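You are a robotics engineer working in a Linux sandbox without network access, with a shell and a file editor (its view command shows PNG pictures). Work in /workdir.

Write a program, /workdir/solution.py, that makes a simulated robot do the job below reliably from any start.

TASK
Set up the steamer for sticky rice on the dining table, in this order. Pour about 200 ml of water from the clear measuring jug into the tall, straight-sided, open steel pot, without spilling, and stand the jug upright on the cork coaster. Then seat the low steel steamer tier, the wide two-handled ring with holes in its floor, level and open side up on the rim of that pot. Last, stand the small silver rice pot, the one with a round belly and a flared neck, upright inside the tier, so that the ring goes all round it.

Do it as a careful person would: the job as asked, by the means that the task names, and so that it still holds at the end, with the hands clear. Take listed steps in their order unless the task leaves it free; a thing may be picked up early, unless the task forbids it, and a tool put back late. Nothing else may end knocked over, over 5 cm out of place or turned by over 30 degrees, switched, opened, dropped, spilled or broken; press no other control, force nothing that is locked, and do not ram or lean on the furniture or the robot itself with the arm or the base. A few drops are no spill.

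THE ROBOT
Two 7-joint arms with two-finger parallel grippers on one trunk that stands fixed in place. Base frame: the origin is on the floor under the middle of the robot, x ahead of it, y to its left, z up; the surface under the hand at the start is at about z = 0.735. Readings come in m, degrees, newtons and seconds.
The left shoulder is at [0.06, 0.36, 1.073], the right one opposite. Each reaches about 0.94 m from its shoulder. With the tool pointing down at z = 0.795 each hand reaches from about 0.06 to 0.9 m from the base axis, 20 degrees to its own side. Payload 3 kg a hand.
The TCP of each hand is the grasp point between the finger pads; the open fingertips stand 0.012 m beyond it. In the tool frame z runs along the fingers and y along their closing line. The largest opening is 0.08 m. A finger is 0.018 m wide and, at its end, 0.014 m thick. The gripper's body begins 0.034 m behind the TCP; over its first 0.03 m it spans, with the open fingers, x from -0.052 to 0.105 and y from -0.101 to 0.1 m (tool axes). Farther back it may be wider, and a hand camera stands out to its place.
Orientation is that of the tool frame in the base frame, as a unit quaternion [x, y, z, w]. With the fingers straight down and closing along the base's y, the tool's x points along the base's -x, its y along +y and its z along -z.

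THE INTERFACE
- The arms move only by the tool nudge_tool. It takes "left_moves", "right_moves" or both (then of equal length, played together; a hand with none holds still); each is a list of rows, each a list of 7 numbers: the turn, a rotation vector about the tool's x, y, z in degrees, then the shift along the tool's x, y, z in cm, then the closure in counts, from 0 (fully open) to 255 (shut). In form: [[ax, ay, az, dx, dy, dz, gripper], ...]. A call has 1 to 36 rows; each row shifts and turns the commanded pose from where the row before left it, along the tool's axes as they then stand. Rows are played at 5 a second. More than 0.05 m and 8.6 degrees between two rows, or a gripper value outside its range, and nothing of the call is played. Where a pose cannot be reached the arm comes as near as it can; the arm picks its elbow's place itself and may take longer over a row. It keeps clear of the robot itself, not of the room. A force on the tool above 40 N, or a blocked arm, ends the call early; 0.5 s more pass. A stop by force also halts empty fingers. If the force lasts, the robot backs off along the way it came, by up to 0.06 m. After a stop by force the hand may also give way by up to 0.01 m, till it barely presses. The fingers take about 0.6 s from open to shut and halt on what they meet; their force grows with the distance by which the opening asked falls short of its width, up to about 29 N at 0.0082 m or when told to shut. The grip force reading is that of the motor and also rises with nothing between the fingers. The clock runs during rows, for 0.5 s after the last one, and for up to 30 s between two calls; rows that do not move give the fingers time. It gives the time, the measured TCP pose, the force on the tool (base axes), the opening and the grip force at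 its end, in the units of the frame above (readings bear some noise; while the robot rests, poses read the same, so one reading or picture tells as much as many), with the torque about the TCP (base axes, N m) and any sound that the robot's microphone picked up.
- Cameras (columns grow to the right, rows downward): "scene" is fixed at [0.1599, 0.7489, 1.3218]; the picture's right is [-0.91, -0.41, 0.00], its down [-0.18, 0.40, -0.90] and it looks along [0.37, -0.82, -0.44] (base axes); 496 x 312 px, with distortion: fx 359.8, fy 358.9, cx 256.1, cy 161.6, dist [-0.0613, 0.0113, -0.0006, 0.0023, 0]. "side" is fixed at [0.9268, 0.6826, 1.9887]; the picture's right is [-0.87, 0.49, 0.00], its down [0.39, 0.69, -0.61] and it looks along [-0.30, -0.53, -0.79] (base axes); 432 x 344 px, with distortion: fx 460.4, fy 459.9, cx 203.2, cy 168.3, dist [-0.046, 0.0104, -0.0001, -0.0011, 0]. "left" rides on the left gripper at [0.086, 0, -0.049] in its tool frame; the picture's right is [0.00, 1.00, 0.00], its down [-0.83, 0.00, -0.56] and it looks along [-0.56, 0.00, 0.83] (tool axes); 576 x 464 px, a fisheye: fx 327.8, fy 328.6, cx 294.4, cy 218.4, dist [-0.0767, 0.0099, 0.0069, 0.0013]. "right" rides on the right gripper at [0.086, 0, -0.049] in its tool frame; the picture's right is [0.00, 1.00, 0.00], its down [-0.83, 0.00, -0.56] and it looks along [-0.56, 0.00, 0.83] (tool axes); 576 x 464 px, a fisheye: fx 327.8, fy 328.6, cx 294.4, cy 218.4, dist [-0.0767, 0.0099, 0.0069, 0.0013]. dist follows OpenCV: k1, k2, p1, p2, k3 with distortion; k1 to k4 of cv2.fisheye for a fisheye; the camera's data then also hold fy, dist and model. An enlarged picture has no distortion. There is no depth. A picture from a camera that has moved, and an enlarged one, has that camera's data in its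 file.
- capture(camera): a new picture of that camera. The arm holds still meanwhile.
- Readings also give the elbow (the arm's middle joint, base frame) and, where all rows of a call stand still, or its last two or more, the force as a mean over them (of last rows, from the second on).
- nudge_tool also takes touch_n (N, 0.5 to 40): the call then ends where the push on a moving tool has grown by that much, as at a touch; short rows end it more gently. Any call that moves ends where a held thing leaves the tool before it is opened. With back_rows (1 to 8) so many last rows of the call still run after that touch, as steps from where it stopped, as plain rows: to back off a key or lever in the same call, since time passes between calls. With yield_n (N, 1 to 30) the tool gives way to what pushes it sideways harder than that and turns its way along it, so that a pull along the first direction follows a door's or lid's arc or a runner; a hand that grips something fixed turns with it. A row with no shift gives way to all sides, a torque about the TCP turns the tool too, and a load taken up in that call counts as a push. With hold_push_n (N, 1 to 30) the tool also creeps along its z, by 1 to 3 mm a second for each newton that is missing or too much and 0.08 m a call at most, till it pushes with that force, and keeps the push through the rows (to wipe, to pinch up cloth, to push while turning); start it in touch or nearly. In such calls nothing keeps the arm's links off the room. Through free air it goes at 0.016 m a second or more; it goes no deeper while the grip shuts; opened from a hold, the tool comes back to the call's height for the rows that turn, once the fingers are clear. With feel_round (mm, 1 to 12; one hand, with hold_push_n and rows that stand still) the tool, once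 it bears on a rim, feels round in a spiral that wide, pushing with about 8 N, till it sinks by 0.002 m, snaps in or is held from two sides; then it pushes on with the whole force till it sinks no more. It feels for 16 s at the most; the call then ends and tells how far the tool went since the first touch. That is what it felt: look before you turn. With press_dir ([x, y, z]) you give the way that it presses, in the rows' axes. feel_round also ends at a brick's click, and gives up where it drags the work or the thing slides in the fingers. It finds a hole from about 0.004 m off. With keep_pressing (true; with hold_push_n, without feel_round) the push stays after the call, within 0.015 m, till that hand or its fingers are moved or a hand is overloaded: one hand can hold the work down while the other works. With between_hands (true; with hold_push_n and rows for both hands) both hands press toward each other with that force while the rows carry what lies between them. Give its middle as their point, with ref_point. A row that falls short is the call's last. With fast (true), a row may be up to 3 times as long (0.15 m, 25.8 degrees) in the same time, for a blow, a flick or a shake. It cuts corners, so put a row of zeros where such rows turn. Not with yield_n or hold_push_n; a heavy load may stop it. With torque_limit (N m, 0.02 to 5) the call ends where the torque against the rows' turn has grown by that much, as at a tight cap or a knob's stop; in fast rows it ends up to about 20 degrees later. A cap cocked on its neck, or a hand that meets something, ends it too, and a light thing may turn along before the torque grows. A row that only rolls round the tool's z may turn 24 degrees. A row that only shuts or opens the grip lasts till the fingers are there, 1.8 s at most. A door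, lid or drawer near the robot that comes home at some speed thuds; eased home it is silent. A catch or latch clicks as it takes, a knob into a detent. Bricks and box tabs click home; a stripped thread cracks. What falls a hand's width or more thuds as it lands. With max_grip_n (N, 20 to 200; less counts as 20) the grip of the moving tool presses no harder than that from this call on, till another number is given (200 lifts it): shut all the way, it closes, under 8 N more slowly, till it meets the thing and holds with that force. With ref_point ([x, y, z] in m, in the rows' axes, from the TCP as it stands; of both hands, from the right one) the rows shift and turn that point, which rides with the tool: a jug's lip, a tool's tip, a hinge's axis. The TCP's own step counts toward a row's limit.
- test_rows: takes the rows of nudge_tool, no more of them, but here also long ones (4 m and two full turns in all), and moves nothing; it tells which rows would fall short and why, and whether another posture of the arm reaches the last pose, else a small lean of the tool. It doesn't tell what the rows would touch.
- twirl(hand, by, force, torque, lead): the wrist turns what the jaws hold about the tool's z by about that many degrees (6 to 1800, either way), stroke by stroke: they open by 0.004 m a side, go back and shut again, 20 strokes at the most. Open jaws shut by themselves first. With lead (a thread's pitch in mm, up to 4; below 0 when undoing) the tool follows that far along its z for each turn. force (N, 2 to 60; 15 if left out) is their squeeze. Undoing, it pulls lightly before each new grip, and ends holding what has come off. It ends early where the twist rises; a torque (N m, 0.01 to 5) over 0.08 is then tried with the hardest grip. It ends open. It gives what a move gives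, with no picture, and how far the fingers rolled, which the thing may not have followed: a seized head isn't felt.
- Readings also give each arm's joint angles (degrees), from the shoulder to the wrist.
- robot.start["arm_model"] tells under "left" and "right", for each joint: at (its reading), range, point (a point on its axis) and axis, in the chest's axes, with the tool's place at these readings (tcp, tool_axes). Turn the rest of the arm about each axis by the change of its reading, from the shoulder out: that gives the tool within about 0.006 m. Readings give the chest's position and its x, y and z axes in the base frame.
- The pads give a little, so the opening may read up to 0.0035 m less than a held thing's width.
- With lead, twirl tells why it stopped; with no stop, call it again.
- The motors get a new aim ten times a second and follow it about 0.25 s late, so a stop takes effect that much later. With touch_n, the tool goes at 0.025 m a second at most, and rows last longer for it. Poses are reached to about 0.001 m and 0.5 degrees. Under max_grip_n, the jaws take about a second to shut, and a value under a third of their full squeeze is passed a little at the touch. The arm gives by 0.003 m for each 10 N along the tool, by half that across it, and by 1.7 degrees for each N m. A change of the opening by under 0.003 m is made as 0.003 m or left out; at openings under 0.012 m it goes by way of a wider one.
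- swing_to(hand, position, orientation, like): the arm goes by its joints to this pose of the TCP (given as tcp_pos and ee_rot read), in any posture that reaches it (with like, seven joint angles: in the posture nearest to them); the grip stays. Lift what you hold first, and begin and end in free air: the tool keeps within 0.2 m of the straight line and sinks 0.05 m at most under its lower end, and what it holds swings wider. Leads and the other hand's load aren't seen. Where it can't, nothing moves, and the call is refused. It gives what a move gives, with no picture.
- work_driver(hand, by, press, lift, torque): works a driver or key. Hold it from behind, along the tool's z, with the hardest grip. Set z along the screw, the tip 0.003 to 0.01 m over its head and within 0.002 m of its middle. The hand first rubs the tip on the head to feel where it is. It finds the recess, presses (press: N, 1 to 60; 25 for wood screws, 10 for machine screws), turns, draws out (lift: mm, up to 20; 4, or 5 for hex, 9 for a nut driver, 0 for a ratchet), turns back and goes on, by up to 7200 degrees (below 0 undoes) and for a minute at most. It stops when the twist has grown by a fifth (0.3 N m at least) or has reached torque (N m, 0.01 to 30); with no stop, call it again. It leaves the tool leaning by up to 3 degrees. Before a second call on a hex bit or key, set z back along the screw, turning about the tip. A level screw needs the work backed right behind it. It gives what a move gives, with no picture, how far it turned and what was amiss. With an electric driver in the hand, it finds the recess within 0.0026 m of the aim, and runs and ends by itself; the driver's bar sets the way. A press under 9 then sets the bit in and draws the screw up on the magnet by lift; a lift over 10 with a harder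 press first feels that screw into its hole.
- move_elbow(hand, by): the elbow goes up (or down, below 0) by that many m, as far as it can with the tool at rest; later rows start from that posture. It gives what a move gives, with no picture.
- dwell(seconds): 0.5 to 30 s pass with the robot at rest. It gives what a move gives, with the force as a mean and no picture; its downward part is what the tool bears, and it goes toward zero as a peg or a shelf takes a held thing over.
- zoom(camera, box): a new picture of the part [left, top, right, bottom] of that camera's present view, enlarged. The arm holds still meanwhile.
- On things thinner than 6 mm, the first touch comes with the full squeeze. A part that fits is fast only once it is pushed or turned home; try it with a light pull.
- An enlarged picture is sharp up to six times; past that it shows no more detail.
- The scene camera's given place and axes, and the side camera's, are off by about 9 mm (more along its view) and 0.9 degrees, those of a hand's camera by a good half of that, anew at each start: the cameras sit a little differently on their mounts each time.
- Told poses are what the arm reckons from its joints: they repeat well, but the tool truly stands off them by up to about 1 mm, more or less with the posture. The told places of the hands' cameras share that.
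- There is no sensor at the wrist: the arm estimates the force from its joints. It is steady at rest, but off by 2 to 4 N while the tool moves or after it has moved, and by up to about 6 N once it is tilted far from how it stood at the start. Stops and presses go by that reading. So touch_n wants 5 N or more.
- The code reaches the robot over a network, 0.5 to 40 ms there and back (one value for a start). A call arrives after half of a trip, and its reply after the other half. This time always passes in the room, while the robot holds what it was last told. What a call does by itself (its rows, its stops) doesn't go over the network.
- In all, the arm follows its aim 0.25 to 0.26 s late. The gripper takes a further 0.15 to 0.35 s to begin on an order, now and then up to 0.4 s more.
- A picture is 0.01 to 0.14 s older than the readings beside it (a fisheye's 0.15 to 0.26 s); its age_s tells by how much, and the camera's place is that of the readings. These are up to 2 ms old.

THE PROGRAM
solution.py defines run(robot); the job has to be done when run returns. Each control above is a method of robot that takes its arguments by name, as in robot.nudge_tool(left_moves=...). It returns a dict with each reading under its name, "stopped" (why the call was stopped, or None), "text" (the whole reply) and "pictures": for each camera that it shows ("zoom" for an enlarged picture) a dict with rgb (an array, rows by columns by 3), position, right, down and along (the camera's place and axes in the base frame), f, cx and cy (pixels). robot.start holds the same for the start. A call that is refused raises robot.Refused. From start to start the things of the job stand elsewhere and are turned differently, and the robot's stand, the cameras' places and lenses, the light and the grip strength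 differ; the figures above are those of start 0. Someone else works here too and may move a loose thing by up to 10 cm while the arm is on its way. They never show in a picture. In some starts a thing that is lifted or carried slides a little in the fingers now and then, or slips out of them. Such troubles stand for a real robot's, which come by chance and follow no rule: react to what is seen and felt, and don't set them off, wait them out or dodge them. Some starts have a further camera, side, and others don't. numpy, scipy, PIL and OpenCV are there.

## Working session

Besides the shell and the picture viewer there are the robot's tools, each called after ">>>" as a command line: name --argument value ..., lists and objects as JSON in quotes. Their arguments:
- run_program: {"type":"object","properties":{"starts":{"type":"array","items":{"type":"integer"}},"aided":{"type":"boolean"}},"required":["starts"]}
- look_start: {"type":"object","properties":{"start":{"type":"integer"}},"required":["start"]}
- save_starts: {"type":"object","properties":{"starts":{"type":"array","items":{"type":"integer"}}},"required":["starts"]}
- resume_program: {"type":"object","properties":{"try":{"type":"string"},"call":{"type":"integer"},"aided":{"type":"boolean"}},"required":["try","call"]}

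Start 0 reads:
t: 0.0
left_tcp_pos: [0.4937, 0.2979, 1.2138]
left_ee_rot: [0.0, 1.0, 0.0, 0.0]
left_wrist_force: [0.0, 0.0, 0.0]
left_ft_torque: [0.0, 0.0, 0.0]
left_opening: 0.0801
left_gripper_force: 0.2
left_joint angles: [2.6, -22.0, 4.6, 120.6, 1.8, 81.4, 6.6]
left_elbow: [0.017, 0.355, 1.397]
right_tcp_pos: [0.4877, -0.186, 1.1824]
right_ee_rot: [-0.001, 1.0, 0.0, 0.0]
right_wrist_force: [0.0, 0.0, 0.0]
right_ft_torque: [0.0, 0.0, 0.0]
right_opening: 0.0801
right_gripper_force: 0.0
right_joint angles: [11.7, -18.2, 9.1, 121.5, 2.9, 76.5, 19.6]
right_elbow: [0.037, -0.3521, 1.399]
chest position: [0.0001, 0.0, 1.0729]
chest axes: [[1.0, 0.0004, 0.0], [-0.0004, 1.0, 0.0], [0.0, 0.0, 1.0]]
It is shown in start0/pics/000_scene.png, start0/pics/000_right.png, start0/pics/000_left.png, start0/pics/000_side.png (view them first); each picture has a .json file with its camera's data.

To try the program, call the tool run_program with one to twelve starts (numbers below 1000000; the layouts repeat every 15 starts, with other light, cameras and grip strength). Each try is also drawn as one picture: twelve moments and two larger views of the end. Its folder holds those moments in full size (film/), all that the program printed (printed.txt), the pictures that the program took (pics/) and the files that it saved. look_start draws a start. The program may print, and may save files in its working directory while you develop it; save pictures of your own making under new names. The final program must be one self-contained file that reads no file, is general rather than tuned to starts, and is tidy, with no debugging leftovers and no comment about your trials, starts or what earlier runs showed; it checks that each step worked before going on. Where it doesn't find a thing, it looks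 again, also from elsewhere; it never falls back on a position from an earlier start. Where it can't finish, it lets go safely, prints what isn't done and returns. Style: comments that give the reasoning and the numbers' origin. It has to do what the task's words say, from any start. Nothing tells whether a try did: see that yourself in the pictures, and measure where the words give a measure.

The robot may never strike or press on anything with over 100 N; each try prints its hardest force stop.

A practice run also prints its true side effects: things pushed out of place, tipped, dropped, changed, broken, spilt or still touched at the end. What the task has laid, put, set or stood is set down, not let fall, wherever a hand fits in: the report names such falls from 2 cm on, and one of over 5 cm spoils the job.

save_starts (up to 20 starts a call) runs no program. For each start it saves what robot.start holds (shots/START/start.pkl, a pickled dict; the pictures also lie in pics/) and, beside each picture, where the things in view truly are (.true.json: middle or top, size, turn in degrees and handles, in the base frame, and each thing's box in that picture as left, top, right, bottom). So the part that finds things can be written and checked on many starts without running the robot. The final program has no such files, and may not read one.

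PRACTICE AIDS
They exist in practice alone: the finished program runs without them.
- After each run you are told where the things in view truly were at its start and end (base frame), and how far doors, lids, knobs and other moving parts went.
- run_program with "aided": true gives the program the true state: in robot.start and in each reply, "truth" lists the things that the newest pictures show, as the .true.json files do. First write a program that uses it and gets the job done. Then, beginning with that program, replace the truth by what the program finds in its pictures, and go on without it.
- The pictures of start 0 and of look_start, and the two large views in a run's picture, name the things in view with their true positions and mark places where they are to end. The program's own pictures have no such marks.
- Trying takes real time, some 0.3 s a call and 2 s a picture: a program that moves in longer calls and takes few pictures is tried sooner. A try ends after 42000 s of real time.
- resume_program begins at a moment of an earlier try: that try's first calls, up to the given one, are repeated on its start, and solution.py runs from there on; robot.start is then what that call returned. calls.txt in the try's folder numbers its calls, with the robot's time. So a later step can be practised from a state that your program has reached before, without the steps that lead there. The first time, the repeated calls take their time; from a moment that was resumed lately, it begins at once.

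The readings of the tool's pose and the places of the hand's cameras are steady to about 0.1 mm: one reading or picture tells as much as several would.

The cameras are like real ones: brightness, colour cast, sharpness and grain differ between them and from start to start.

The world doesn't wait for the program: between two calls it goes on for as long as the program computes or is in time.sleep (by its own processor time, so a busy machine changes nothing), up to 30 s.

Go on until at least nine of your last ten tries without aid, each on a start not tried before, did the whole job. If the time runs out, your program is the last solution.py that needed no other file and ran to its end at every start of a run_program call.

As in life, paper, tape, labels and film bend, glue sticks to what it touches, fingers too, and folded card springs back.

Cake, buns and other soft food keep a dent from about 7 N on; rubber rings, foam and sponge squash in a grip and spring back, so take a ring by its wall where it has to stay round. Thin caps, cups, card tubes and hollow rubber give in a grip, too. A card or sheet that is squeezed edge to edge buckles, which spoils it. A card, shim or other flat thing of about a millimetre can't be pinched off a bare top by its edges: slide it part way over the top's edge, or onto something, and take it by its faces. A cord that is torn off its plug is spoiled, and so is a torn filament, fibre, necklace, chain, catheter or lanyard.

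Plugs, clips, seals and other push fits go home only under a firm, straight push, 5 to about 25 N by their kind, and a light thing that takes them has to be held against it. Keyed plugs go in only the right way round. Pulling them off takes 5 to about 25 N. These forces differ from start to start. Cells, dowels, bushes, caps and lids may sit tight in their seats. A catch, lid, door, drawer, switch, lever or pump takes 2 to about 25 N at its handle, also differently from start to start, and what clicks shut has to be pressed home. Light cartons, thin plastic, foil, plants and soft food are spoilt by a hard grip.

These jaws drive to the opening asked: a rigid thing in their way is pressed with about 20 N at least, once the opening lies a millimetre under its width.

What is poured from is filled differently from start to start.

```bash
cd /workdir; ls -laR . | head -50; cat start0/pics/*.json; nproc; free -g; python3 -V; python3 -c "import cv2, scipy, numpy; print(cv2.__version__, scipy.__version__, numpy.__version__)"
```

```text
.:
total 16
drwxr-xr-x  4 agent agent 4096 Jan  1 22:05 .
drwxr-xr-x 22 root  root  4096 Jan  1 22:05 ..
drwxr-xr-x  2 agent agent 4096 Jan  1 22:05 pics
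drwxr-xr-x  3 agent agent 4096 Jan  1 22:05 start0

./pics:
total 8
drwxr-xr-x 2 agent agent 4096 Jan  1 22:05 .
drwxr-xr-x 4 agent agent 4096 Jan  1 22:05 ..

./start0:
total 12
drwxr-xr-x 3 agent agent 4096 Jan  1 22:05 .
drwxr-xr-x 4 agent agent 4096 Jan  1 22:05 ..
drwxr-xr-x 2 agent agent 4096 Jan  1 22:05 pics

./start0/pics:
total 1440
drwxr-xr-x 2 agent agent   4096 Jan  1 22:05 .
drwxr-xr-x 3 agent agent   4096 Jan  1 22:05 ..
-rw-r--r-- 1 agent agent    271 Jan  1  1970 000_left.json
-rw-r--r-- 1 agent agent 466655 Jan  1  1970 000_left.png
-rw-r--r-- 1 agent agent    273 Jan  1  1970 000_right.json
-rw-r--r-- 1 agent agent 430419 Jan  1  1970 000_right.png
-rw-r--r-- 1 agent agent    276 Jan  1  1970 000_scene.json
-rw-r--r-- 1 agent agent 268080 Jan  1  1970 000_scene.png
-rw-r--r-- 1 agent agent    276 Jan  1  1970 000_side.json
-rw-r--r-- 1 agent agent 274566 Jan  1  1970 000_side.png
{"position": [0.407, 0.2978, 1.263], "right": [-0.0012, 1.0, -0.0012], "down": [0.8273, 0.0017, 0.5617], "along": [0.5617, -0.0004, -0.8273], "f": 327.8, "cx": 294.4, "cy": 218.4, "fy": 328.6, "dist": [-0.0767, 0.0099, 0.0069, 0.0013], "model": "fisheye", "age_s": 0.184}{"position": [0.4021, -0.1877, 1.2319], "right": [-0.0015, 1.0, -0.0005], "down": [0.8274, 0.0015, 0.5616], "along": [0.5616, 0.0003, -0.8275], "f": 327.8, "cx": 294.4, "cy": 218.4, "fy": 328.6, "dist": [-0.0767, 0.0099, 0.0069, 0.0013], "model": "fisheye", "age_s": 0.256}{"position": [0.1599, 0.7489, 1.3218], "right": [-0.9107, -0.413, 0.0], "down": [-0.1828, 0.403, -0.8967], "along": [0.3704, -0.8167, -0.4426], "f": 359.8, "cx": 256.1, "cy": 161.6, "fy": 358.9, "dist": [-0.0613, 0.0113, -0.0006, 0.0023, 0], "model": "radial", "age_s": 0.029}{"position": [0.9268, 0.6826, 1.9887], "right": [-0.8698, 0.4934, 0.0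], "down": [0.3891, 0.686, -0.6148], "along": [-0.3033, -0.5348, -0.7887], "f": 460.4, "cx": 203.2, "cy": 168.3, "fy": 459.9, "dist": [-0.046, 0.0104, -0.0001, -0.0011, 0], "model": "radial", "age_s": 0.024}2
               total        used        free      shared  buff/cache   available
Mem:               3           0           3           0           0           3
Swap:              0           0           0
Python 3.13.15
4.12.0 1.16.1 2.3.5
```

View /workdir/start0/pics/000_scene.png

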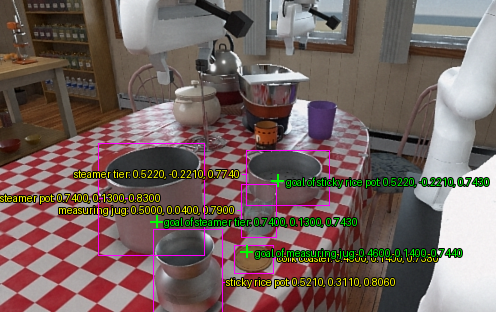

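View /workdir/start0/pics/000_right.png

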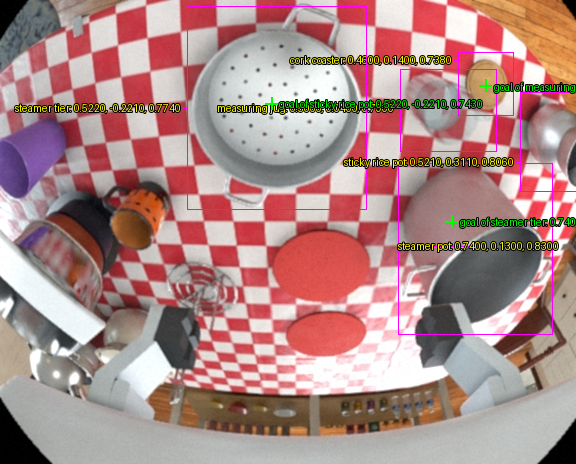

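View /workdir/start0/pics/000_left.png

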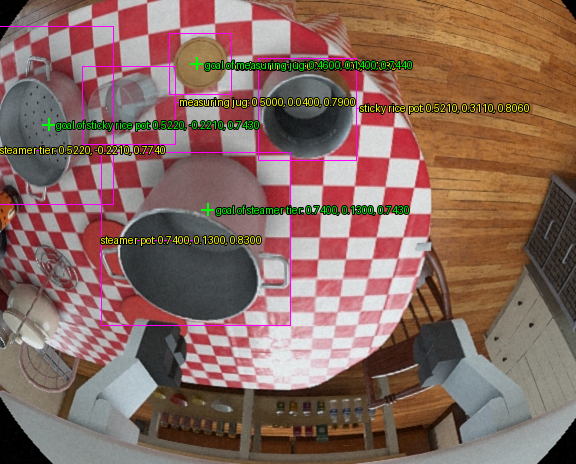

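View /workdir/start0/pics/000_side.png

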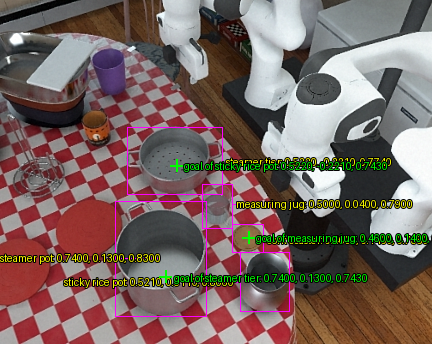

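>>> save_starts --starts '[0,1,2,3,4,5,6,7,8,9,10,11,12,13,14]'

```text
shots/0: start.pkl, pics/000_scene.true.json, pics/000_right.true.json, pics/000_left.true.json, pics/000_side.true.json
shots/1: start.pkl, pics/000_scene.true.json, pics/000_right.true.json, pics/000_left.true.json, pics/000_side.true.json
shots/2: start.pkl, pics/000_scene.true.json, pics/000_right.true.json, pics/000_left.true.json, pics/000_side.true.json
shots/3: start.pkl, pics/000_scene.true.json, pics/000_right.true.json, pics/000_left.true.json, pics/000_side.true.json
shots/4: start.pkl, pics/000_scene.true.json, pics/000_right.true.json, pics/000_left.true.json, pics/000_side.true.json
shots/5: start.pkl, pics/000_scene.true.json, pics/000_right.true.json, pics/000_left.true.json, pics/000_side.true.json
shots/6: start.pkl, pics/000_scene.true.json, pics/000_right.true.json, pics/000_left.true.json, pics/000_side.true.json
shots/7: start.pkl, pics/000_scene.true.json, pics/000_right.true.json, pics/000_left.true.json, pics/000_side.true.json
shots/8: start.pkl, pics/000_scene.true.json, pics/000_right.true.json, pics/000_left.true.json, pics/000_side.true.json
shots/9: start.pkl, pics/000_scene.true.json, pics/000_right.true.json, pics/000_left.true.json, pics/000_side.true.json
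shots/10: start.pkl, pics/000_scene.true.json, pics/000_right.true.json, pics/000_left.true.json, pics/000_side.true.json
shots/11: start.pkl, pics/000_scene.true.json, pics/000_right.true.json, pics/000_left.true.json, pics/000_side.true.json
shots/12: start.pkl, pics/000_scene.true.json, pics/000_right.true.json, pics/000_left.true.json, pics/000_side.true.json
shots/13: start.pkl, pics/000_scene.true.json, pics/000_right.true.json, pics/000_left.true.json, pics/000_side.true.json
shots/14: start.pkl, pics/000_scene.true.json, pics/000_right.true.json, pics/000_left.true.json, pics/000_side.true.json
```

```bash
cd /workdir; ls -la shots/0 shots/0/pics; for c in scene right left side; do echo $c; cat shots/0/pics/000_$c.true.json; echo; done; python3 -c "
import pickle
d=pickle.load(open('shots/0/start.pkl','rb'))
for k,v in d.items():
    if k=='pictures':
        for c,p in v.items():
            print(c,{kk:(vv if kk!='rgb' else vv.shape) for kk,vv in p.items()})
    else: print(repr(k),':',v)
"
```

```text
shots/0:
total 2476
drwxr-xr-x  3 agent agent    4096 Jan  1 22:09 .
drwxr-xr-x 17 agent agent    4096 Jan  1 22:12 ..
drwxr-xr-x  2 agent agent    4096 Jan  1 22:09 pics
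-rw-r--r--  1 agent agent 2519116 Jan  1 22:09 start.pkl

shots/0/pics:
total 1460
drwxr-xr-x 2 agent agent   4096 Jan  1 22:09 .
drwxr-xr-x 3 agent agent   4096 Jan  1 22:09 ..
-rw-r--r-- 1 agent agent    271 Jan  1  1970 000_left.json
-rw-r--r-- 1 agent agent 474805 Jan  1  1970 000_left.png
-rw-r--r-- 1 agent agent    914 Jan  1  1970 000_left.true.json
-rw-r--r-- 1 agent agent    273 Jan  1  1970 000_right.json
-rw-r--r-- 1 agent agent 437364 Jan  1  1970 000_right.png
-rw-r--r-- 1 agent agent    915 Jan  1  1970 000_right.true.json
-rw-r--r-- 1 agent agent    276 Jan  1  1970 000_scene.json
-rw-r--r-- 1 agent agent 265685 Jan  1  1970 000_scene.png
-rw-r--r-- 1 agent agent    919 Jan  1  1970 000_scene.true.json
-rw-r--r-- 1 agent agent    276 Jan  1  1970 000_side.json
-rw-r--r-- 1 agent agent 273452 Jan  1  1970 000_side.png
-rw-r--r-- 1 agent agent    920 Jan  1  1970 000_side.true.json
scene
{"time_s": 0.0, "things": [{"name": "measuring jug", "centre": [0.5, 0.04, 0.79], "size": [0.13, 0.086, 0.11], "yaw": 90.0, "tilt": 0, "foot_top_z": [0.735, 0.845], "handles": [[0.5, 0.097, 0.799]], "box": [241, 184, 276, 237]}, {"name": "steamer pot", "centre": [0.74, 0.13, 0.83], "size": [0.324, 0.232, 0.19], "yaw": 90.0, "tilt": 0, "foot_top_z": [0.735, 0.925], "box": [98, 143, 204, 255]}, {"name": "cork coaster", "centre": [0.46, 0.14, 0.738], "size": [0.094, 0.094, 0.006], "yaw": 90.0, "tilt": 0, "foot_top_z": [0.735, 0.741], "box": [234, 245, 273, 273]}, {"name": "steamer tier", "centre": [0.522, -0.221, 0.774], "size": [0.325, 0.233, 0.078], "yaw": -22.0, "tilt": 0, "foot_top_z": [0.735, 0.813], "box": [246, 150, 329, 205]}, {"name": "sticky rice pot", "centre": [0.521, 0.311, 0.806], "size": [0.132, 0.126, 0.143], "yaw": -76.0, "tilt": 0, "foot_top_z": [0.735, 0.878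], "box": [153, 229, 222, 318]}]}
right
{"time_s": 0.0, "things": [{"name": "measuring jug", "centre": [0.5, 0.04, 0.79], "size": [0.13, 0.086, 0.11], "yaw": 90.0, "tilt": 0, "foot_top_z": [0.735, 0.845], "handles": [[0.5, 0.097, 0.799]], "box": [400, 69, 496, 151]}, {"name": "steamer pot", "centre": [0.74, 0.13, 0.83], "size": [0.324, 0.232, 0.19], "yaw": 90.0, "tilt": 0, "foot_top_z": [0.735, 0.925], "box": [398, 163, 552, 334]}, {"name": "cork coaster", "centre": [0.46, 0.14, 0.738], "size": [0.094, 0.094, 0.006], "yaw": 90.0, "tilt": 0, "foot_top_z": [0.735, 0.741], "box": [458, 52, 513, 115]}, {"name": "steamer tier", "centre": [0.522, -0.221, 0.774], "size": [0.325, 0.233, 0.078], "yaw": -22.0, "tilt": 0, "foot_top_z": [0.735, 0.813], "box": [187, 6, 366, 209]}, {"name": "sticky rice pot", "centre": [0.521, 0.311, 0.806], "size": [0.132, 0.126, 0.143], "yaw": -76.0, "tilt": 0, "foot_top_z": [0.735, 0.878], "box": [520, 92, 606, 191]}]}
left
{"time_s": 0.0, "things": [{"name": "measuring jug", "centre": [0.5, 0.04, 0.79], "size": [0.13, 0.086, 0.11], "yaw": 90.0, "tilt": 0, "foot_top_z": [0.735, 0.845], "handles": [[0.5, 0.097, 0.799]], "box": [82, 66, 175, 144]}, {"name": "steamer pot", "centre": [0.74, 0.13, 0.83], "size": [0.324, 0.232, 0.19], "yaw": 90.0, "tilt": 0, "foot_top_z": [0.735, 0.925], "box": [101, 152, 290, 325]}, {"name": "cork coaster", "centre": [0.46, 0.14, 0.738], "size": [0.094, 0.094, 0.006], "yaw": 90.0, "tilt": 0, "foot_top_z": [0.735, 0.741], "box": [169, 33, 231, 94]}, {"name": "steamer tier", "centre": [0.522, -0.221, 0.774], "size": [0.325, 0.233, 0.078], "yaw": -22.0, "tilt": 0, "foot_top_z": [0.735, 0.813], "box": [-12, 26, 113, 204]}, {"name": "sticky rice pot", "centre": [0.521, 0.311, 0.806], "size": [0.132, 0.126, 0.143], "yaw": -76.0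, "tilt": 0, "foot_top_z": [0.735, 0.878], "box": [258, 58, 356, 160]}]}
side
{"time_s": 0.0, "things": [{"name": "measuring jug", "centre": [0.5, 0.04, 0.79], "size": [0.13, 0.086, 0.11], "yaw": 90.0, "tilt": 0, "foot_top_z": [0.735, 0.845], "handles": [[0.5, 0.097, 0.799]], "box": [202, 184, 232, 228]}, {"name": "steamer pot", "centre": [0.74, 0.13, 0.83], "size": [0.324, 0.232, 0.19], "yaw": 90.0, "tilt": 0, "foot_top_z": [0.735, 0.925], "box": [115, 201, 206, 316]}, {"name": "cork coaster", "centre": [0.46, 0.14, 0.738], "size": [0.094, 0.094, 0.006], "yaw": 90.0, "tilt": 0, "foot_top_z": [0.735, 0.741], "box": [232, 224, 263, 252]}, {"name": "steamer tier", "centre": [0.522, -0.221, 0.774], "size": [0.325, 0.233, 0.078], "yaw": -22.0, "tilt": 0, "foot_top_z": [0.735, 0.813], "box": [127, 127, 222, 194]}, {"name": "sticky rice pot", "centre": [0.521, 0.311, 0.806], "size": [0.132, 0.126, 0.143], "yaw": -76.0, "tilt": 0, "foot_top_z": [0.735, 0.878], "box": [240, 252, 289, 311]}]}
'stopped' : None
'text' : t: 0.0
left_tcp_pos: [0.4937, 0.2979, 1.2138]
left_ee_rot: [0.0, 1.0, 0.0, 0.0]
left_wrist_force: [0.0, 0.0, 0.0]
left_ft_torque: [0.0, 0.0, 0.0]
left_opening: 0.0801
left_gripper_force: 0.2
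left_joint angles: [2.6, -22.0, 4.6, 120.6, 1.8, 81.4, 6.6]
left_elbow: [0.017, 0.355, 1.397]
right_tcp_pos: [0.4877, -0.186, 1.1824]
right_ee_rot: [-0.001, 1.0, 0.0, 0.0]
right_wrist_force: [0.0, 0.0, 0.0]
right_ft_torque: [0.0, 0.0, 0.0]
right_opening: 0.0801
right_gripper_force: 0.0
right_joint angles: [11.7, -18.2, 9.1, 121.5, 2.9, 76.5, 19.6]
right_elbow: [0.037, -0.3521, 1.399]
chest position: [0.0001, 0.0, 1.0729]
chest axes: [[1.0, 0.0004, 0.0], [-0.0004, 1.0, 0.0], [0.0, 0.0, 1.0]]
't' : 0.0
'left_tcp_pos' : [0.4937, 0.2979, 1.2138]
'left_ee_rot' : [0.0, 1.0, 0.0, 0.0]
'left_wrist_force' : [0.0, 0.0, 0.0]
'left_ft_torque' : [0.0, 0.0, 0.0]
'left_opening' : 0.0801
'left_gripper_force' : 0.2
'left_joint angles' : [2.6, -22.0, 4.6, 120.6, 1.8, 81.4, 6.6]
'left_elbow' : [0.017, 0.355, 1.397]
'right_tcp_pos' : [0.4877, -0.186, 1.1824]
'right_ee_rot' : [-0.001, 1.0, 0.0, 0.0]
'right_wrist_force' : [0.0, 0.0, 0.0]
'right_ft_torque' : [0.0, 0.0, 0.0]
'right_opening' : 0.0801
'right_gripper_force' : 0.0
'right_joint angles' : [11.7, -18.2, 9.1, 121.5, 2.9, 76.5, 19.6]
'right_elbow' : [0.037, -0.3521, 1.399]
'chest position' : [0.0001, 0.0, 1.0729]
'chest axes' : [[1.0, 0.0004, 0.0], [-0.0004, 1.0, 0.0], [0.0, 0.0, 1.0]]
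scene {'position': array([0.1599, 0.7489, 1.3218]), 'right': array([-0.9107, -0.413 ,  0.    ]), 'down': array([-0.1828,  0.403 , -0.8967]), 'along': array([ 0.3704, -0.8167, -0.4426]), 'f': 359.8, 'cx': 256.1, 'cy': 161.6, 'fy': 358.9, 'dist': array([-0.0613,  0.0113, -0.0006,  0.0023,  0.    ]), 'model': 'radial', 'age_s': 0.029, 'rgb': (312, 496, 3)}
right {'position': array([ 0.4021, -0.1877,  1.2319]), 'right': array([-1.5e-03,  1.0e+00, -5.0e-04]), 'down': array([0.8274, 0.0015, 0.5616]), 'along': array([ 5.616e-01,  3.000e-04, -8.275e-01]), 'f': 327.8, 'cx': 294.4, 'cy': 218.4, 'fy': 328.6, 'dist': array([-0.0767,  0.0099,  0.0069,  0.0013]), 'model': 'fisheye', 'age_s': 0.256, 'rgb': (464, 576, 3)}
left {'position': array([0.407 , 0.2978, 1.263 ]), 'right': array([-0.0012,  1.    , -0.0012]), 'down': array([0.8273, 0.0017, 0.5617]), 'along': array([ 5.617e-01, -4.000e-04, -8.273e-01]), 'f': 327.8, 'cx': 294.4, 'cy': 218.4, 'fy': 328.6, 'dist': array([-0.0767,  0.0099,  0.0069,  0.0013]), 'model': 'fisheye', 'age_s': 0.184, 'rgb': (464, 576, 3)}
side {'position': array([0.9268, 0.6826, 1.9887]), 'right': array([-0.8698,  0.4934,  0.    ]), 'down': array([ 0.3891,  0.686 , -0.6148]), 'along': array([-0.3033, -0.5348, -0.7887]), 'f': 460.4, 'cx': 203.2, 'cy': 168.3, 'fy': 459.9, 'dist': array([-0.046 ,  0.0104, -0.0001, -0.0011,  0.    ]), 'model': 'radial', 'age_s': 0.024, 'rgb': (344, 432, 3)}
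'arm_model' : {'left': {'at': [2.61, -22.03, 4.57, 120.57, 1.78, 81.42, 6.59], 'range': [[-164.0, 164.0], [-99.0, 99.0], [-164.0, 164.0], [6.0, 174.0], [-164.0, 164.0], [-33.0, 179.0], [-209.0, 119.0]], 'point': [[0.06, 0.36, 0.0], [0.06, 0.36, 0.0], [-0.0584, 0.3654, 0.2929], [0.0174, 0.3554, 0.3238], [0.4066, 0.3079, 0.3479], [0.4066, 0.3079, 0.3479], [0.4939, 0.2977, 0.2408]], 'axis': [[0.0, 0.0, -1.0], [0.0455, 0.999, 0.0], [0.3747, -0.0171, -0.927], [0.1192, 0.9924, 0.0299], [-0.9822, 0.1135, 0.1496], [0.1146, 0.9934, -0.0009], [0.0006, 0.0008, 1.0]], 'slides': [False, False, False, False, False, False, False], 'tcp': [0.4939, 0.2976, 0.1408], 'tool_axes': [[-1.0, -0.0002, 0.0006], [-0.0002, 1.0, -0.0008], [-0.0006, -0.0008, -1.0]]}, 'right': {'at': [11.67, -18.2, 9.08, 121.49, 2.91, 76.55, 19.6], 'range': [[-164.0, 164.0], [-99.0, 99.0], [-164.0, 164.0], [6.0, 174.0], [-164.0, 164.0], [-33.0, 179.0], [-209.0, 119.0]], 'point': [[0.06, -0.36, 0.0], [0.06, -0.36, 0.0], [-0.0367, -0.38, 0.3002], [0.0365, -0.3516, 0.3256], [0.4049, -0.2157, 0.3162], [0.4049, -0.2157, 0.3162], [0.4877, -0.1862, 0.2092]], 'axis': [[0.0, 0.0, 1.0], [-0.2023, 0.9793, 0.0], [-0.3059, -0.0632, 0.95], [-0.3466, 0.9367, -0.0493], [0.9159, 0.3267, -0.2332], [-0.3359, 0.9419, 0.0001], [-0.0006, -0.0001, -1.0]], 'slides': [False, False, False, False, False, False, False], 'tcp': [0.4876, -0.1862, 0.1092], 'tool_axes': [[-1.0, -0.0005, 0.0006], [-0.0005, 1.0, -0.0001], [-0.0006, -0.0001, -1.0]]}}
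```

```bash
cd /workdir; cat > tab.py <<'E'
import pickle,json,sys,glob
for s in map(int,sys.argv[1:]):
    d=pickle.load(open(f'shots/{s}/start.pkl','rb'))
    th={}
    for f in glob.glob(f'shots/{s}/pics/*.true.json'):
        for t in json.load(open(f))['things']: th[t['name']]=t
    print('==',s,list(d['pictures']),d['left_tcp_pos'],d['right_tcp_pos'],d['chest position'],d['left_ee_rot'],d['right_ee_rot'])
    for n in sorted(th):
        t=th[n]; print('  ',n,t['centre'],t['size'],t['yaw'],t['foot_top_z'],t.get('handles',''))
E
python3 tab.py $(seq 0 14)
```

```text
== 0 ['scene', 'right', 'left', 'side'] [0.4937, 0.2979, 1.2138] [0.4877, -0.186, 1.1824] [0.0001, 0.0, 1.0729] [0.0, 1.0, 0.0, 0.0] [-0.001, 1.0, 0.0, 0.0]
   cork coaster [0.46, 0.14, 0.738] [0.094, 0.094, 0.006] 90.0 [0.735, 0.741] 
   measuring jug [0.5, 0.04, 0.79] [0.13, 0.086, 0.11] 90.0 [0.735, 0.845] [[0.5, 0.097, 0.799]]
   steamer pot [0.74, 0.13, 0.83] [0.324, 0.232, 0.19] 90.0 [0.735, 0.925] 
   steamer tier [0.522, -0.221, 0.774] [0.325, 0.233, 0.078] -22.0 [0.735, 0.813] 
   sticky rice pot [0.521, 0.311, 0.806] [0.132, 0.126, 0.143] -76.0 [0.735, 0.878] 
== 1 ['scene', 'right', 'left', 'side'] [0.5249, 0.3253, 1.2249] [0.5952, -0.2612, 1.2383] [-0.0, -0.0003, 1.0728] [0.0, 1.0, 0.0, 0.0] [0.0, 1.0, 0.0, 0.0]
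   cork coaster [0.395, 0.114, 0.738] [0.094, 0.094, 0.006] -3.0 [0.735, 0.741] 
   measuring jug [0.527, 0.082, 0.79] [0.13, 0.086, 0.11] 95.0 [0.735, 0.845] [[0.522, 0.139, 0.799]]
   steamer pot [0.74, 0.13, 0.83] [0.324, 0.232, 0.19] 90.0 [0.735, 0.925] 
   steamer tier [0.516, -0.241, 0.774] [0.325, 0.233, 0.078] 8.0 [0.735, 0.813] 
   sticky rice pot [0.504, 0.284, 0.806] [0.132, 0.126, 0.143] -112.0 [0.735, 0.878] 
== 2 ['scene', 'right', 'left', 'side'] [0.5372, 0.4025, 1.2521] [0.51, -0.0964, 1.1911] [0.0002, -0.0001, 1.0729] [0.0, 1.0, 0.0, 0.0] [-0.001, 1.0, 0.0, 0.0]
   cork coaster [0.46, 0.19, 0.738] [0.094, 0.094, 0.006] 90.0 [0.735, 0.741] 
   measuring jug [0.5, 0.09, 0.79] [0.13, 0.086, 0.11] 90.0 [0.735, 0.845] [[0.5, 0.147, 0.799]]
   steamer pot [0.717, 0.199, 0.83] [0.324, 0.232, 0.19] -95.0 [0.735, 0.925] 
   steamer tier [0.427, -0.199, 0.774] [0.325, 0.233, 0.078] 73.0 [0.735, 0.813] 
   sticky rice pot [0.489, 0.333, 0.806] [0.132, 0.126, 0.143] 177.0 [0.735, 0.878] 
== 3 ['scene', 'right', 'left', 'side'] [0.5567, 0.2663, 1.2617] [0.5789, -0.2278, 1.1852] [-0.0001, 0.0002, 1.0731] [-0.001, 1.0, 0.0, 0.0] [-0.001, 1.0, 0.0, 0.0]
   cork coaster [0.46, 0.09, 0.738] [0.094, 0.094, 0.006] 90.0 [0.735, 0.741] 
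   measuring jug [0.454, -0.035, 0.79] [0.13, 0.086, 0.11] -15.0 [0.735, 0.845] [[0.509, -0.05, 0.799]]
   steamer pot [0.74, 0.08, 0.83] [0.324, 0.232, 0.19] 90.0 [0.735, 0.925] 
   steamer tier [0.56, -0.27, 0.774] [0.325, 0.233, 0.078] 90.0 [0.735, 0.813] 
   sticky rice pot [0.479, 0.227, 0.806] [0.132, 0.126, 0.143] 100.0 [0.735, 0.878] 
== 4 ['scene', 'right', 'left', 'side'] [0.502, 0.2351, 1.1985] [0.4948, -0.212, 1.2602] [-0.0001, 0.0, 1.0731] [0.0, 1.0, 0.0, 0.0] [0.0, 1.0, -0.001, -0.001]
   cork coaster [0.46, 0.09, 0.738] [0.094, 0.094, 0.006] 90.0 [0.735, 0.741] 
   measuring jug [0.5, -0.01, 0.79] [0.13, 0.086, 0.11] 90.0 [0.735, 0.845] [[0.5, 0.047, 0.799]]
   steamer pot [0.74, 0.08, 0.83] [0.324, 0.232, 0.19] 90.0 [0.735, 0.925] 
   steamer tier [0.572, -0.235, 0.774] [0.325, 0.233, 0.078] 176.0 [0.735, 0.813] 
   sticky rice pot [0.54, 0.21, 0.806] [0.132, 0.126, 0.143] 90.0 [0.735, 0.878] 
== 5 ['scene', 'right', 'left', 'side'] [0.4784, 0.1879, 1.2177] [0.6009, -0.2553, 1.1654] [0.0, 0.0, 1.0731] [0.0, 1.0, 0.0, -0.001] [0.0, 1.0, 0.0, 0.0]
   cork coaster [0.46, 0.09, 0.738] [0.094, 0.094, 0.006] 90.0 [0.735, 0.741] 
   measuring jug [0.418, -0.07, 0.79] [0.13, 0.086, 0.11] -134.0 [0.735, 0.845] [[0.378, -0.111, 0.799]]
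   steamer pot [0.74, 0.08, 0.83] [0.324, 0.232, 0.19] 90.0 [0.735, 0.925] 
   steamer tier [0.431, -0.404, 0.774] [0.325, 0.233, 0.078] 99.0 [0.735, 0.813] 
   sticky rice pot [0.509, 0.247, 0.806] [0.132, 0.126, 0.143] 108.0 [0.735, 0.878] 
== 6 ['scene', 'right', 'left', 'side'] [0.6133, 0.1907, 1.226] [0.5963, -0.3333, 1.2001] [-0.0002, 0.0001, 1.0732] [0.0, 1.0, 0.0, 0.0] [0.0, 1.0, 0.0, 0.0]
   cork coaster [0.46, 0.09, 0.738] [0.094, 0.094, 0.006] 90.0 [0.735, 0.741] 
   measuring jug [0.449, -0.047, 0.79] [0.13, 0.086, 0.11] 143.0 [0.735, 0.845] [[0.404, -0.012, 0.799]]
   plastic box lid [0.725, -0.675, 0.988] [0.13, 0.25, 0.012] 130.0 [0.982, 0.994] 
   steamer pot [0.74, 0.08, 0.83] [0.324, 0.232, 0.19] 90.0 [0.735, 0.925] 
   steamer tier [0.441, -0.335, 0.774] [0.325, 0.233, 0.078] -107.0 [0.735, 0.813] 
   sticky rice pot [0.599, 0.339, 0.806] [0.132, 0.126, 0.143] 68.0 [0.735, 0.878] 
== 7 ['scene', 'right', 'left', 'side'] [0.5748, 0.1396, 1.2555] [0.463, -0.2707, 1.2351] [-0.0001, 0.0001, 1.073] [-0.001, 1.0, -0.001, -0.001] [-0.002, 1.0, 0.0, 0.0]
   cork coaster [0.51, 0.09, 0.738] [0.094, 0.094, 0.006] 90.0 [0.735, 0.741] 
   measuring jug [0.55, -0.01, 0.79] [0.13, 0.086, 0.11] 90.0 [0.735, 0.845] [[0.55, 0.047, 0.799]]
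   steamer pot [0.79, 0.08, 0.83] [0.324, 0.232, 0.19] 90.0 [0.735, 0.925] 
   steamer tier [0.454, -0.379, 0.774] [0.325, 0.233, 0.078] 86.0 [0.735, 0.813] 
   sticky rice pot [0.541, 0.228, 0.806] [0.132, 0.126, 0.143] -14.0 [0.735, 0.878] 
== 8 ['scene', 'right', 'left', 'side'] [0.4654, 0.226, 1.2477] [0.6135, -0.1397, 1.2472] [0.0001, 0.0002, 1.073] [-0.001, 1.0, 0.0, -0.001] [0.0, 1.0, 0.0, 0.0]
   cork coaster [0.483, 0.173, 0.738] [0.094, 0.094, 0.006] 180.0 [0.735, 0.741] 
   measuring jug [0.5, 0.04, 0.79] [0.13, 0.086, 0.11] 90.0 [0.735, 0.845] [[0.5, 0.097, 0.799]]
   steamer pot [0.74, 0.13, 0.83] [0.324, 0.232, 0.19] 90.0 [0.735, 0.925] 
   steamer tier [0.56, -0.22, 0.774] [0.325, 0.233, 0.078] 90.0 [0.735, 0.813] 
   sticky rice pot [0.521, 0.319, 0.806] [0.132, 0.126, 0.143] -71.0 [0.735, 0.878] 
== 9 ['scene', 'right', 'left', 'side'] [0.5584, 0.2863, 1.203] [0.6104, -0.1967, 1.1928] [0.0, 0.0001, 1.0729] [0.0, 1.0, 0.0, 0.001] [0.0, 1.0, 0.0, -0.001]
   cork coaster [0.51, 0.14, 0.738] [0.094, 0.094, 0.006] 90.0 [0.735, 0.741] 
   measuring jug [0.55, 0.04, 0.79] [0.13, 0.086, 0.11] 90.0 [0.735, 0.845] [[0.55, 0.097, 0.799]]
   steamer pot [0.79, 0.13, 0.83] [0.324, 0.232, 0.19] 90.0 [0.735, 0.925] 
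   steamer tier [0.605, -0.203, 0.774] [0.325, 0.233, 0.078] -164.0 [0.735, 0.813] 
   sticky rice pot [0.53, 0.275, 0.806] [0.132, 0.126, 0.143] 93.0 [0.735, 0.878] 
== 10 ['scene', 'right', 'left', 'side'] [0.6307, 0.2868, 1.1849] [0.6182, -0.2794, 1.2035] [0.0, 0.0002, 1.0729] [0.0, 1.0, 0.0, 0.001] [-0.001, 1.0, 0.0, 0.0]
   cork coaster [0.392, -0.012, 0.738] [0.094, 0.094, 0.006] -98.0 [0.735, 0.741] 
   measuring jug [0.522, 0.075, 0.79] [0.13, 0.086, 0.11] -68.0 [0.735, 0.845] [[0.543, 0.022, 0.799]]
   plastic box lid [0.725, -0.625, 0.988] [0.13, 0.25, 0.012] 130.0 [0.982, 0.994] 
   steamer pot [0.74, 0.13, 0.83] [0.324, 0.232, 0.19] 90.0 [0.735, 0.925] 
   steamer tier [0.426, -0.234, 0.774] [0.325, 0.233, 0.078] -3.0 [0.735, 0.813] 
   sticky rice pot [0.535, 0.291, 0.806] [0.132, 0.126, 0.143] 7.0 [0.735, 0.878] 
== 11 ['scene', 'right', 'left', 'side'] [0.5812, 0.3406, 1.2486] [0.5635, -0.2116, 1.1861] [0.0001, -0.0, 1.073] [0.0, 1.0, 0.0, 0.0] [0.0, 1.0, 0.0, 0.0]
   cork coaster [0.51, 0.14, 0.738] [0.094, 0.094, 0.006] 90.0 [0.735, 0.741] 
   measuring jug [0.55, 0.04, 0.79] [0.13, 0.086, 0.11] 90.0 [0.735, 0.845] [[0.55, 0.097, 0.799]]
   steamer pot [0.79, 0.13, 0.83] [0.324, 0.232, 0.19] 90.0 [0.735, 0.925] 
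   steamer tier [0.527, -0.206, 0.774] [0.325, 0.233, 0.078] 162.0 [0.735, 0.813] 
   sticky rice pot [0.684, 0.385, 0.806] [0.132, 0.126, 0.143] 167.0 [0.735, 0.878] 
== 12 ['scene', 'right', 'left', 'side'] [0.606, 0.2275, 1.201] [0.6194, -0.296, 1.2056] [-0.0001, 0.0, 1.0728] [0.0, 1.0, 0.0, 0.0] [-0.001, 1.0, 0.0, 0.0]
   cork coaster [0.46, 0.14, 0.738] [0.094, 0.094, 0.006] 90.0 [0.735, 0.741] 
   measuring jug [0.399, -0.018, 0.79] [0.13, 0.086, 0.11] 84.0 [0.735, 0.845] [[0.406, 0.039, 0.799]]
   plastic box lid [0.725, -0.625, 0.988] [0.13, 0.25, 0.012] 130.0 [0.982, 0.994] 
   steamer pot [0.74, 0.13, 0.83] [0.324, 0.232, 0.19] 90.0 [0.735, 0.925] 
   steamer tier [0.434, -0.343, 0.774] [0.325, 0.233, 0.078] -177.0 [0.735, 0.813] 
   sticky rice pot [0.54, 0.26, 0.806] [0.132, 0.126, 0.143] 90.0 [0.735, 0.878] 
== 13 ['scene', 'right', 'left', 'side'] [0.5365, 0.2709, 1.2144] [0.5726, -0.1391, 1.266] [-0.0001, -0.0, 1.0731] [-0.001, 1.0, 0.0, 0.0] [0.0, 1.0, 0.0, 0.001]
   cork coaster [0.41, 0.14, 0.738] [0.094, 0.094, 0.006] 90.0 [0.735, 0.741] 
   measuring jug [0.46, 0.005, 0.79] [0.13, 0.086, 0.11] 10.0 [0.735, 0.845] [[0.516, 0.015, 0.799]]
   steamer pot [0.69, 0.13, 0.83] [0.324, 0.232, 0.19] 90.0 [0.735, 0.925] 
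   steamer tier [0.553, -0.23, 0.774] [0.325, 0.233, 0.078] 90.0 [0.735, 0.813] 
   sticky rice pot [0.481, 0.33, 0.806] [0.132, 0.126, 0.143] 80.0 [0.735, 0.878] 
== 14 ['scene', 'right', 'left', 'side'] [0.5656, 0.2789, 1.1834] [0.5378, -0.2475, 1.2366] [0.0, 0.0001, 1.0732] [0.0, 1.0, 0.0, 0.0] [0.001, 1.0, 0.0, 0.0]
   cork coaster [0.46, 0.14, 0.738] [0.094, 0.094, 0.006] 90.0 [0.735, 0.741] 
   measuring jug [0.417, 0.017, 0.79] [0.13, 0.086, 0.11] -172.0 [0.735, 0.845] [[0.361, 0.01, 0.799]]
   steamer pot [0.74, 0.13, 0.83] [0.324, 0.232, 0.19] 90.0 [0.735, 0.925] 
   steamer tier [0.537, -0.205, 0.774] [0.325, 0.233, 0.078] 11.0 [0.735, 0.813] 
   sticky rice pot [0.54, 0.26, 0.806] [0.132, 0.126, 0.143] 90.0 [0.735, 0.878] 
```

```bash
cd /workdir; cat > mont.py <<'E'
import sys,cv2,numpy as np
def mont(files,out,cols,scale=1):
    ims=[cv2.imread(f) for f in files]
    ims=[cv2.resize(i,None,fx=scale,fy=scale,interpolation=cv2.INTER_CUBIC if scale>1 else cv2.INTER_AREA) for i in ims if i is not None]
    h=max(i.shape[0] for i in ims);w=max(i.shape[1] for i in ims)
    rows=(len(ims)+cols-1)//cols
    M=np.zeros((rows*h,cols*w,3),np.uint8)
    for k,i in enumerate(ims):
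        M[k//cols*h:k//cols*h+i.shape[0],k%cols*w:k%cols*w+i.shape[1]]=i
    cv2.imwrite(out,M)
if __name__=='__main__':
    mont(sys.argv[4:],sys.argv[1],int(sys.argv[2]),float(sys.argv[3]))
E
mkdir -p v; python3 mont.py v/a.png 4 1 $(for s in $(seq 0 14); do echo shots/$s/pics/000_scene.png; done)
python3 mont.py v/b.png 4 0.9 $(for s in $(seq 0 5); do echo shots/$s/pics/000_right.png shots/$s/pics/000_left.png; done)
```

```text
(no output)
```

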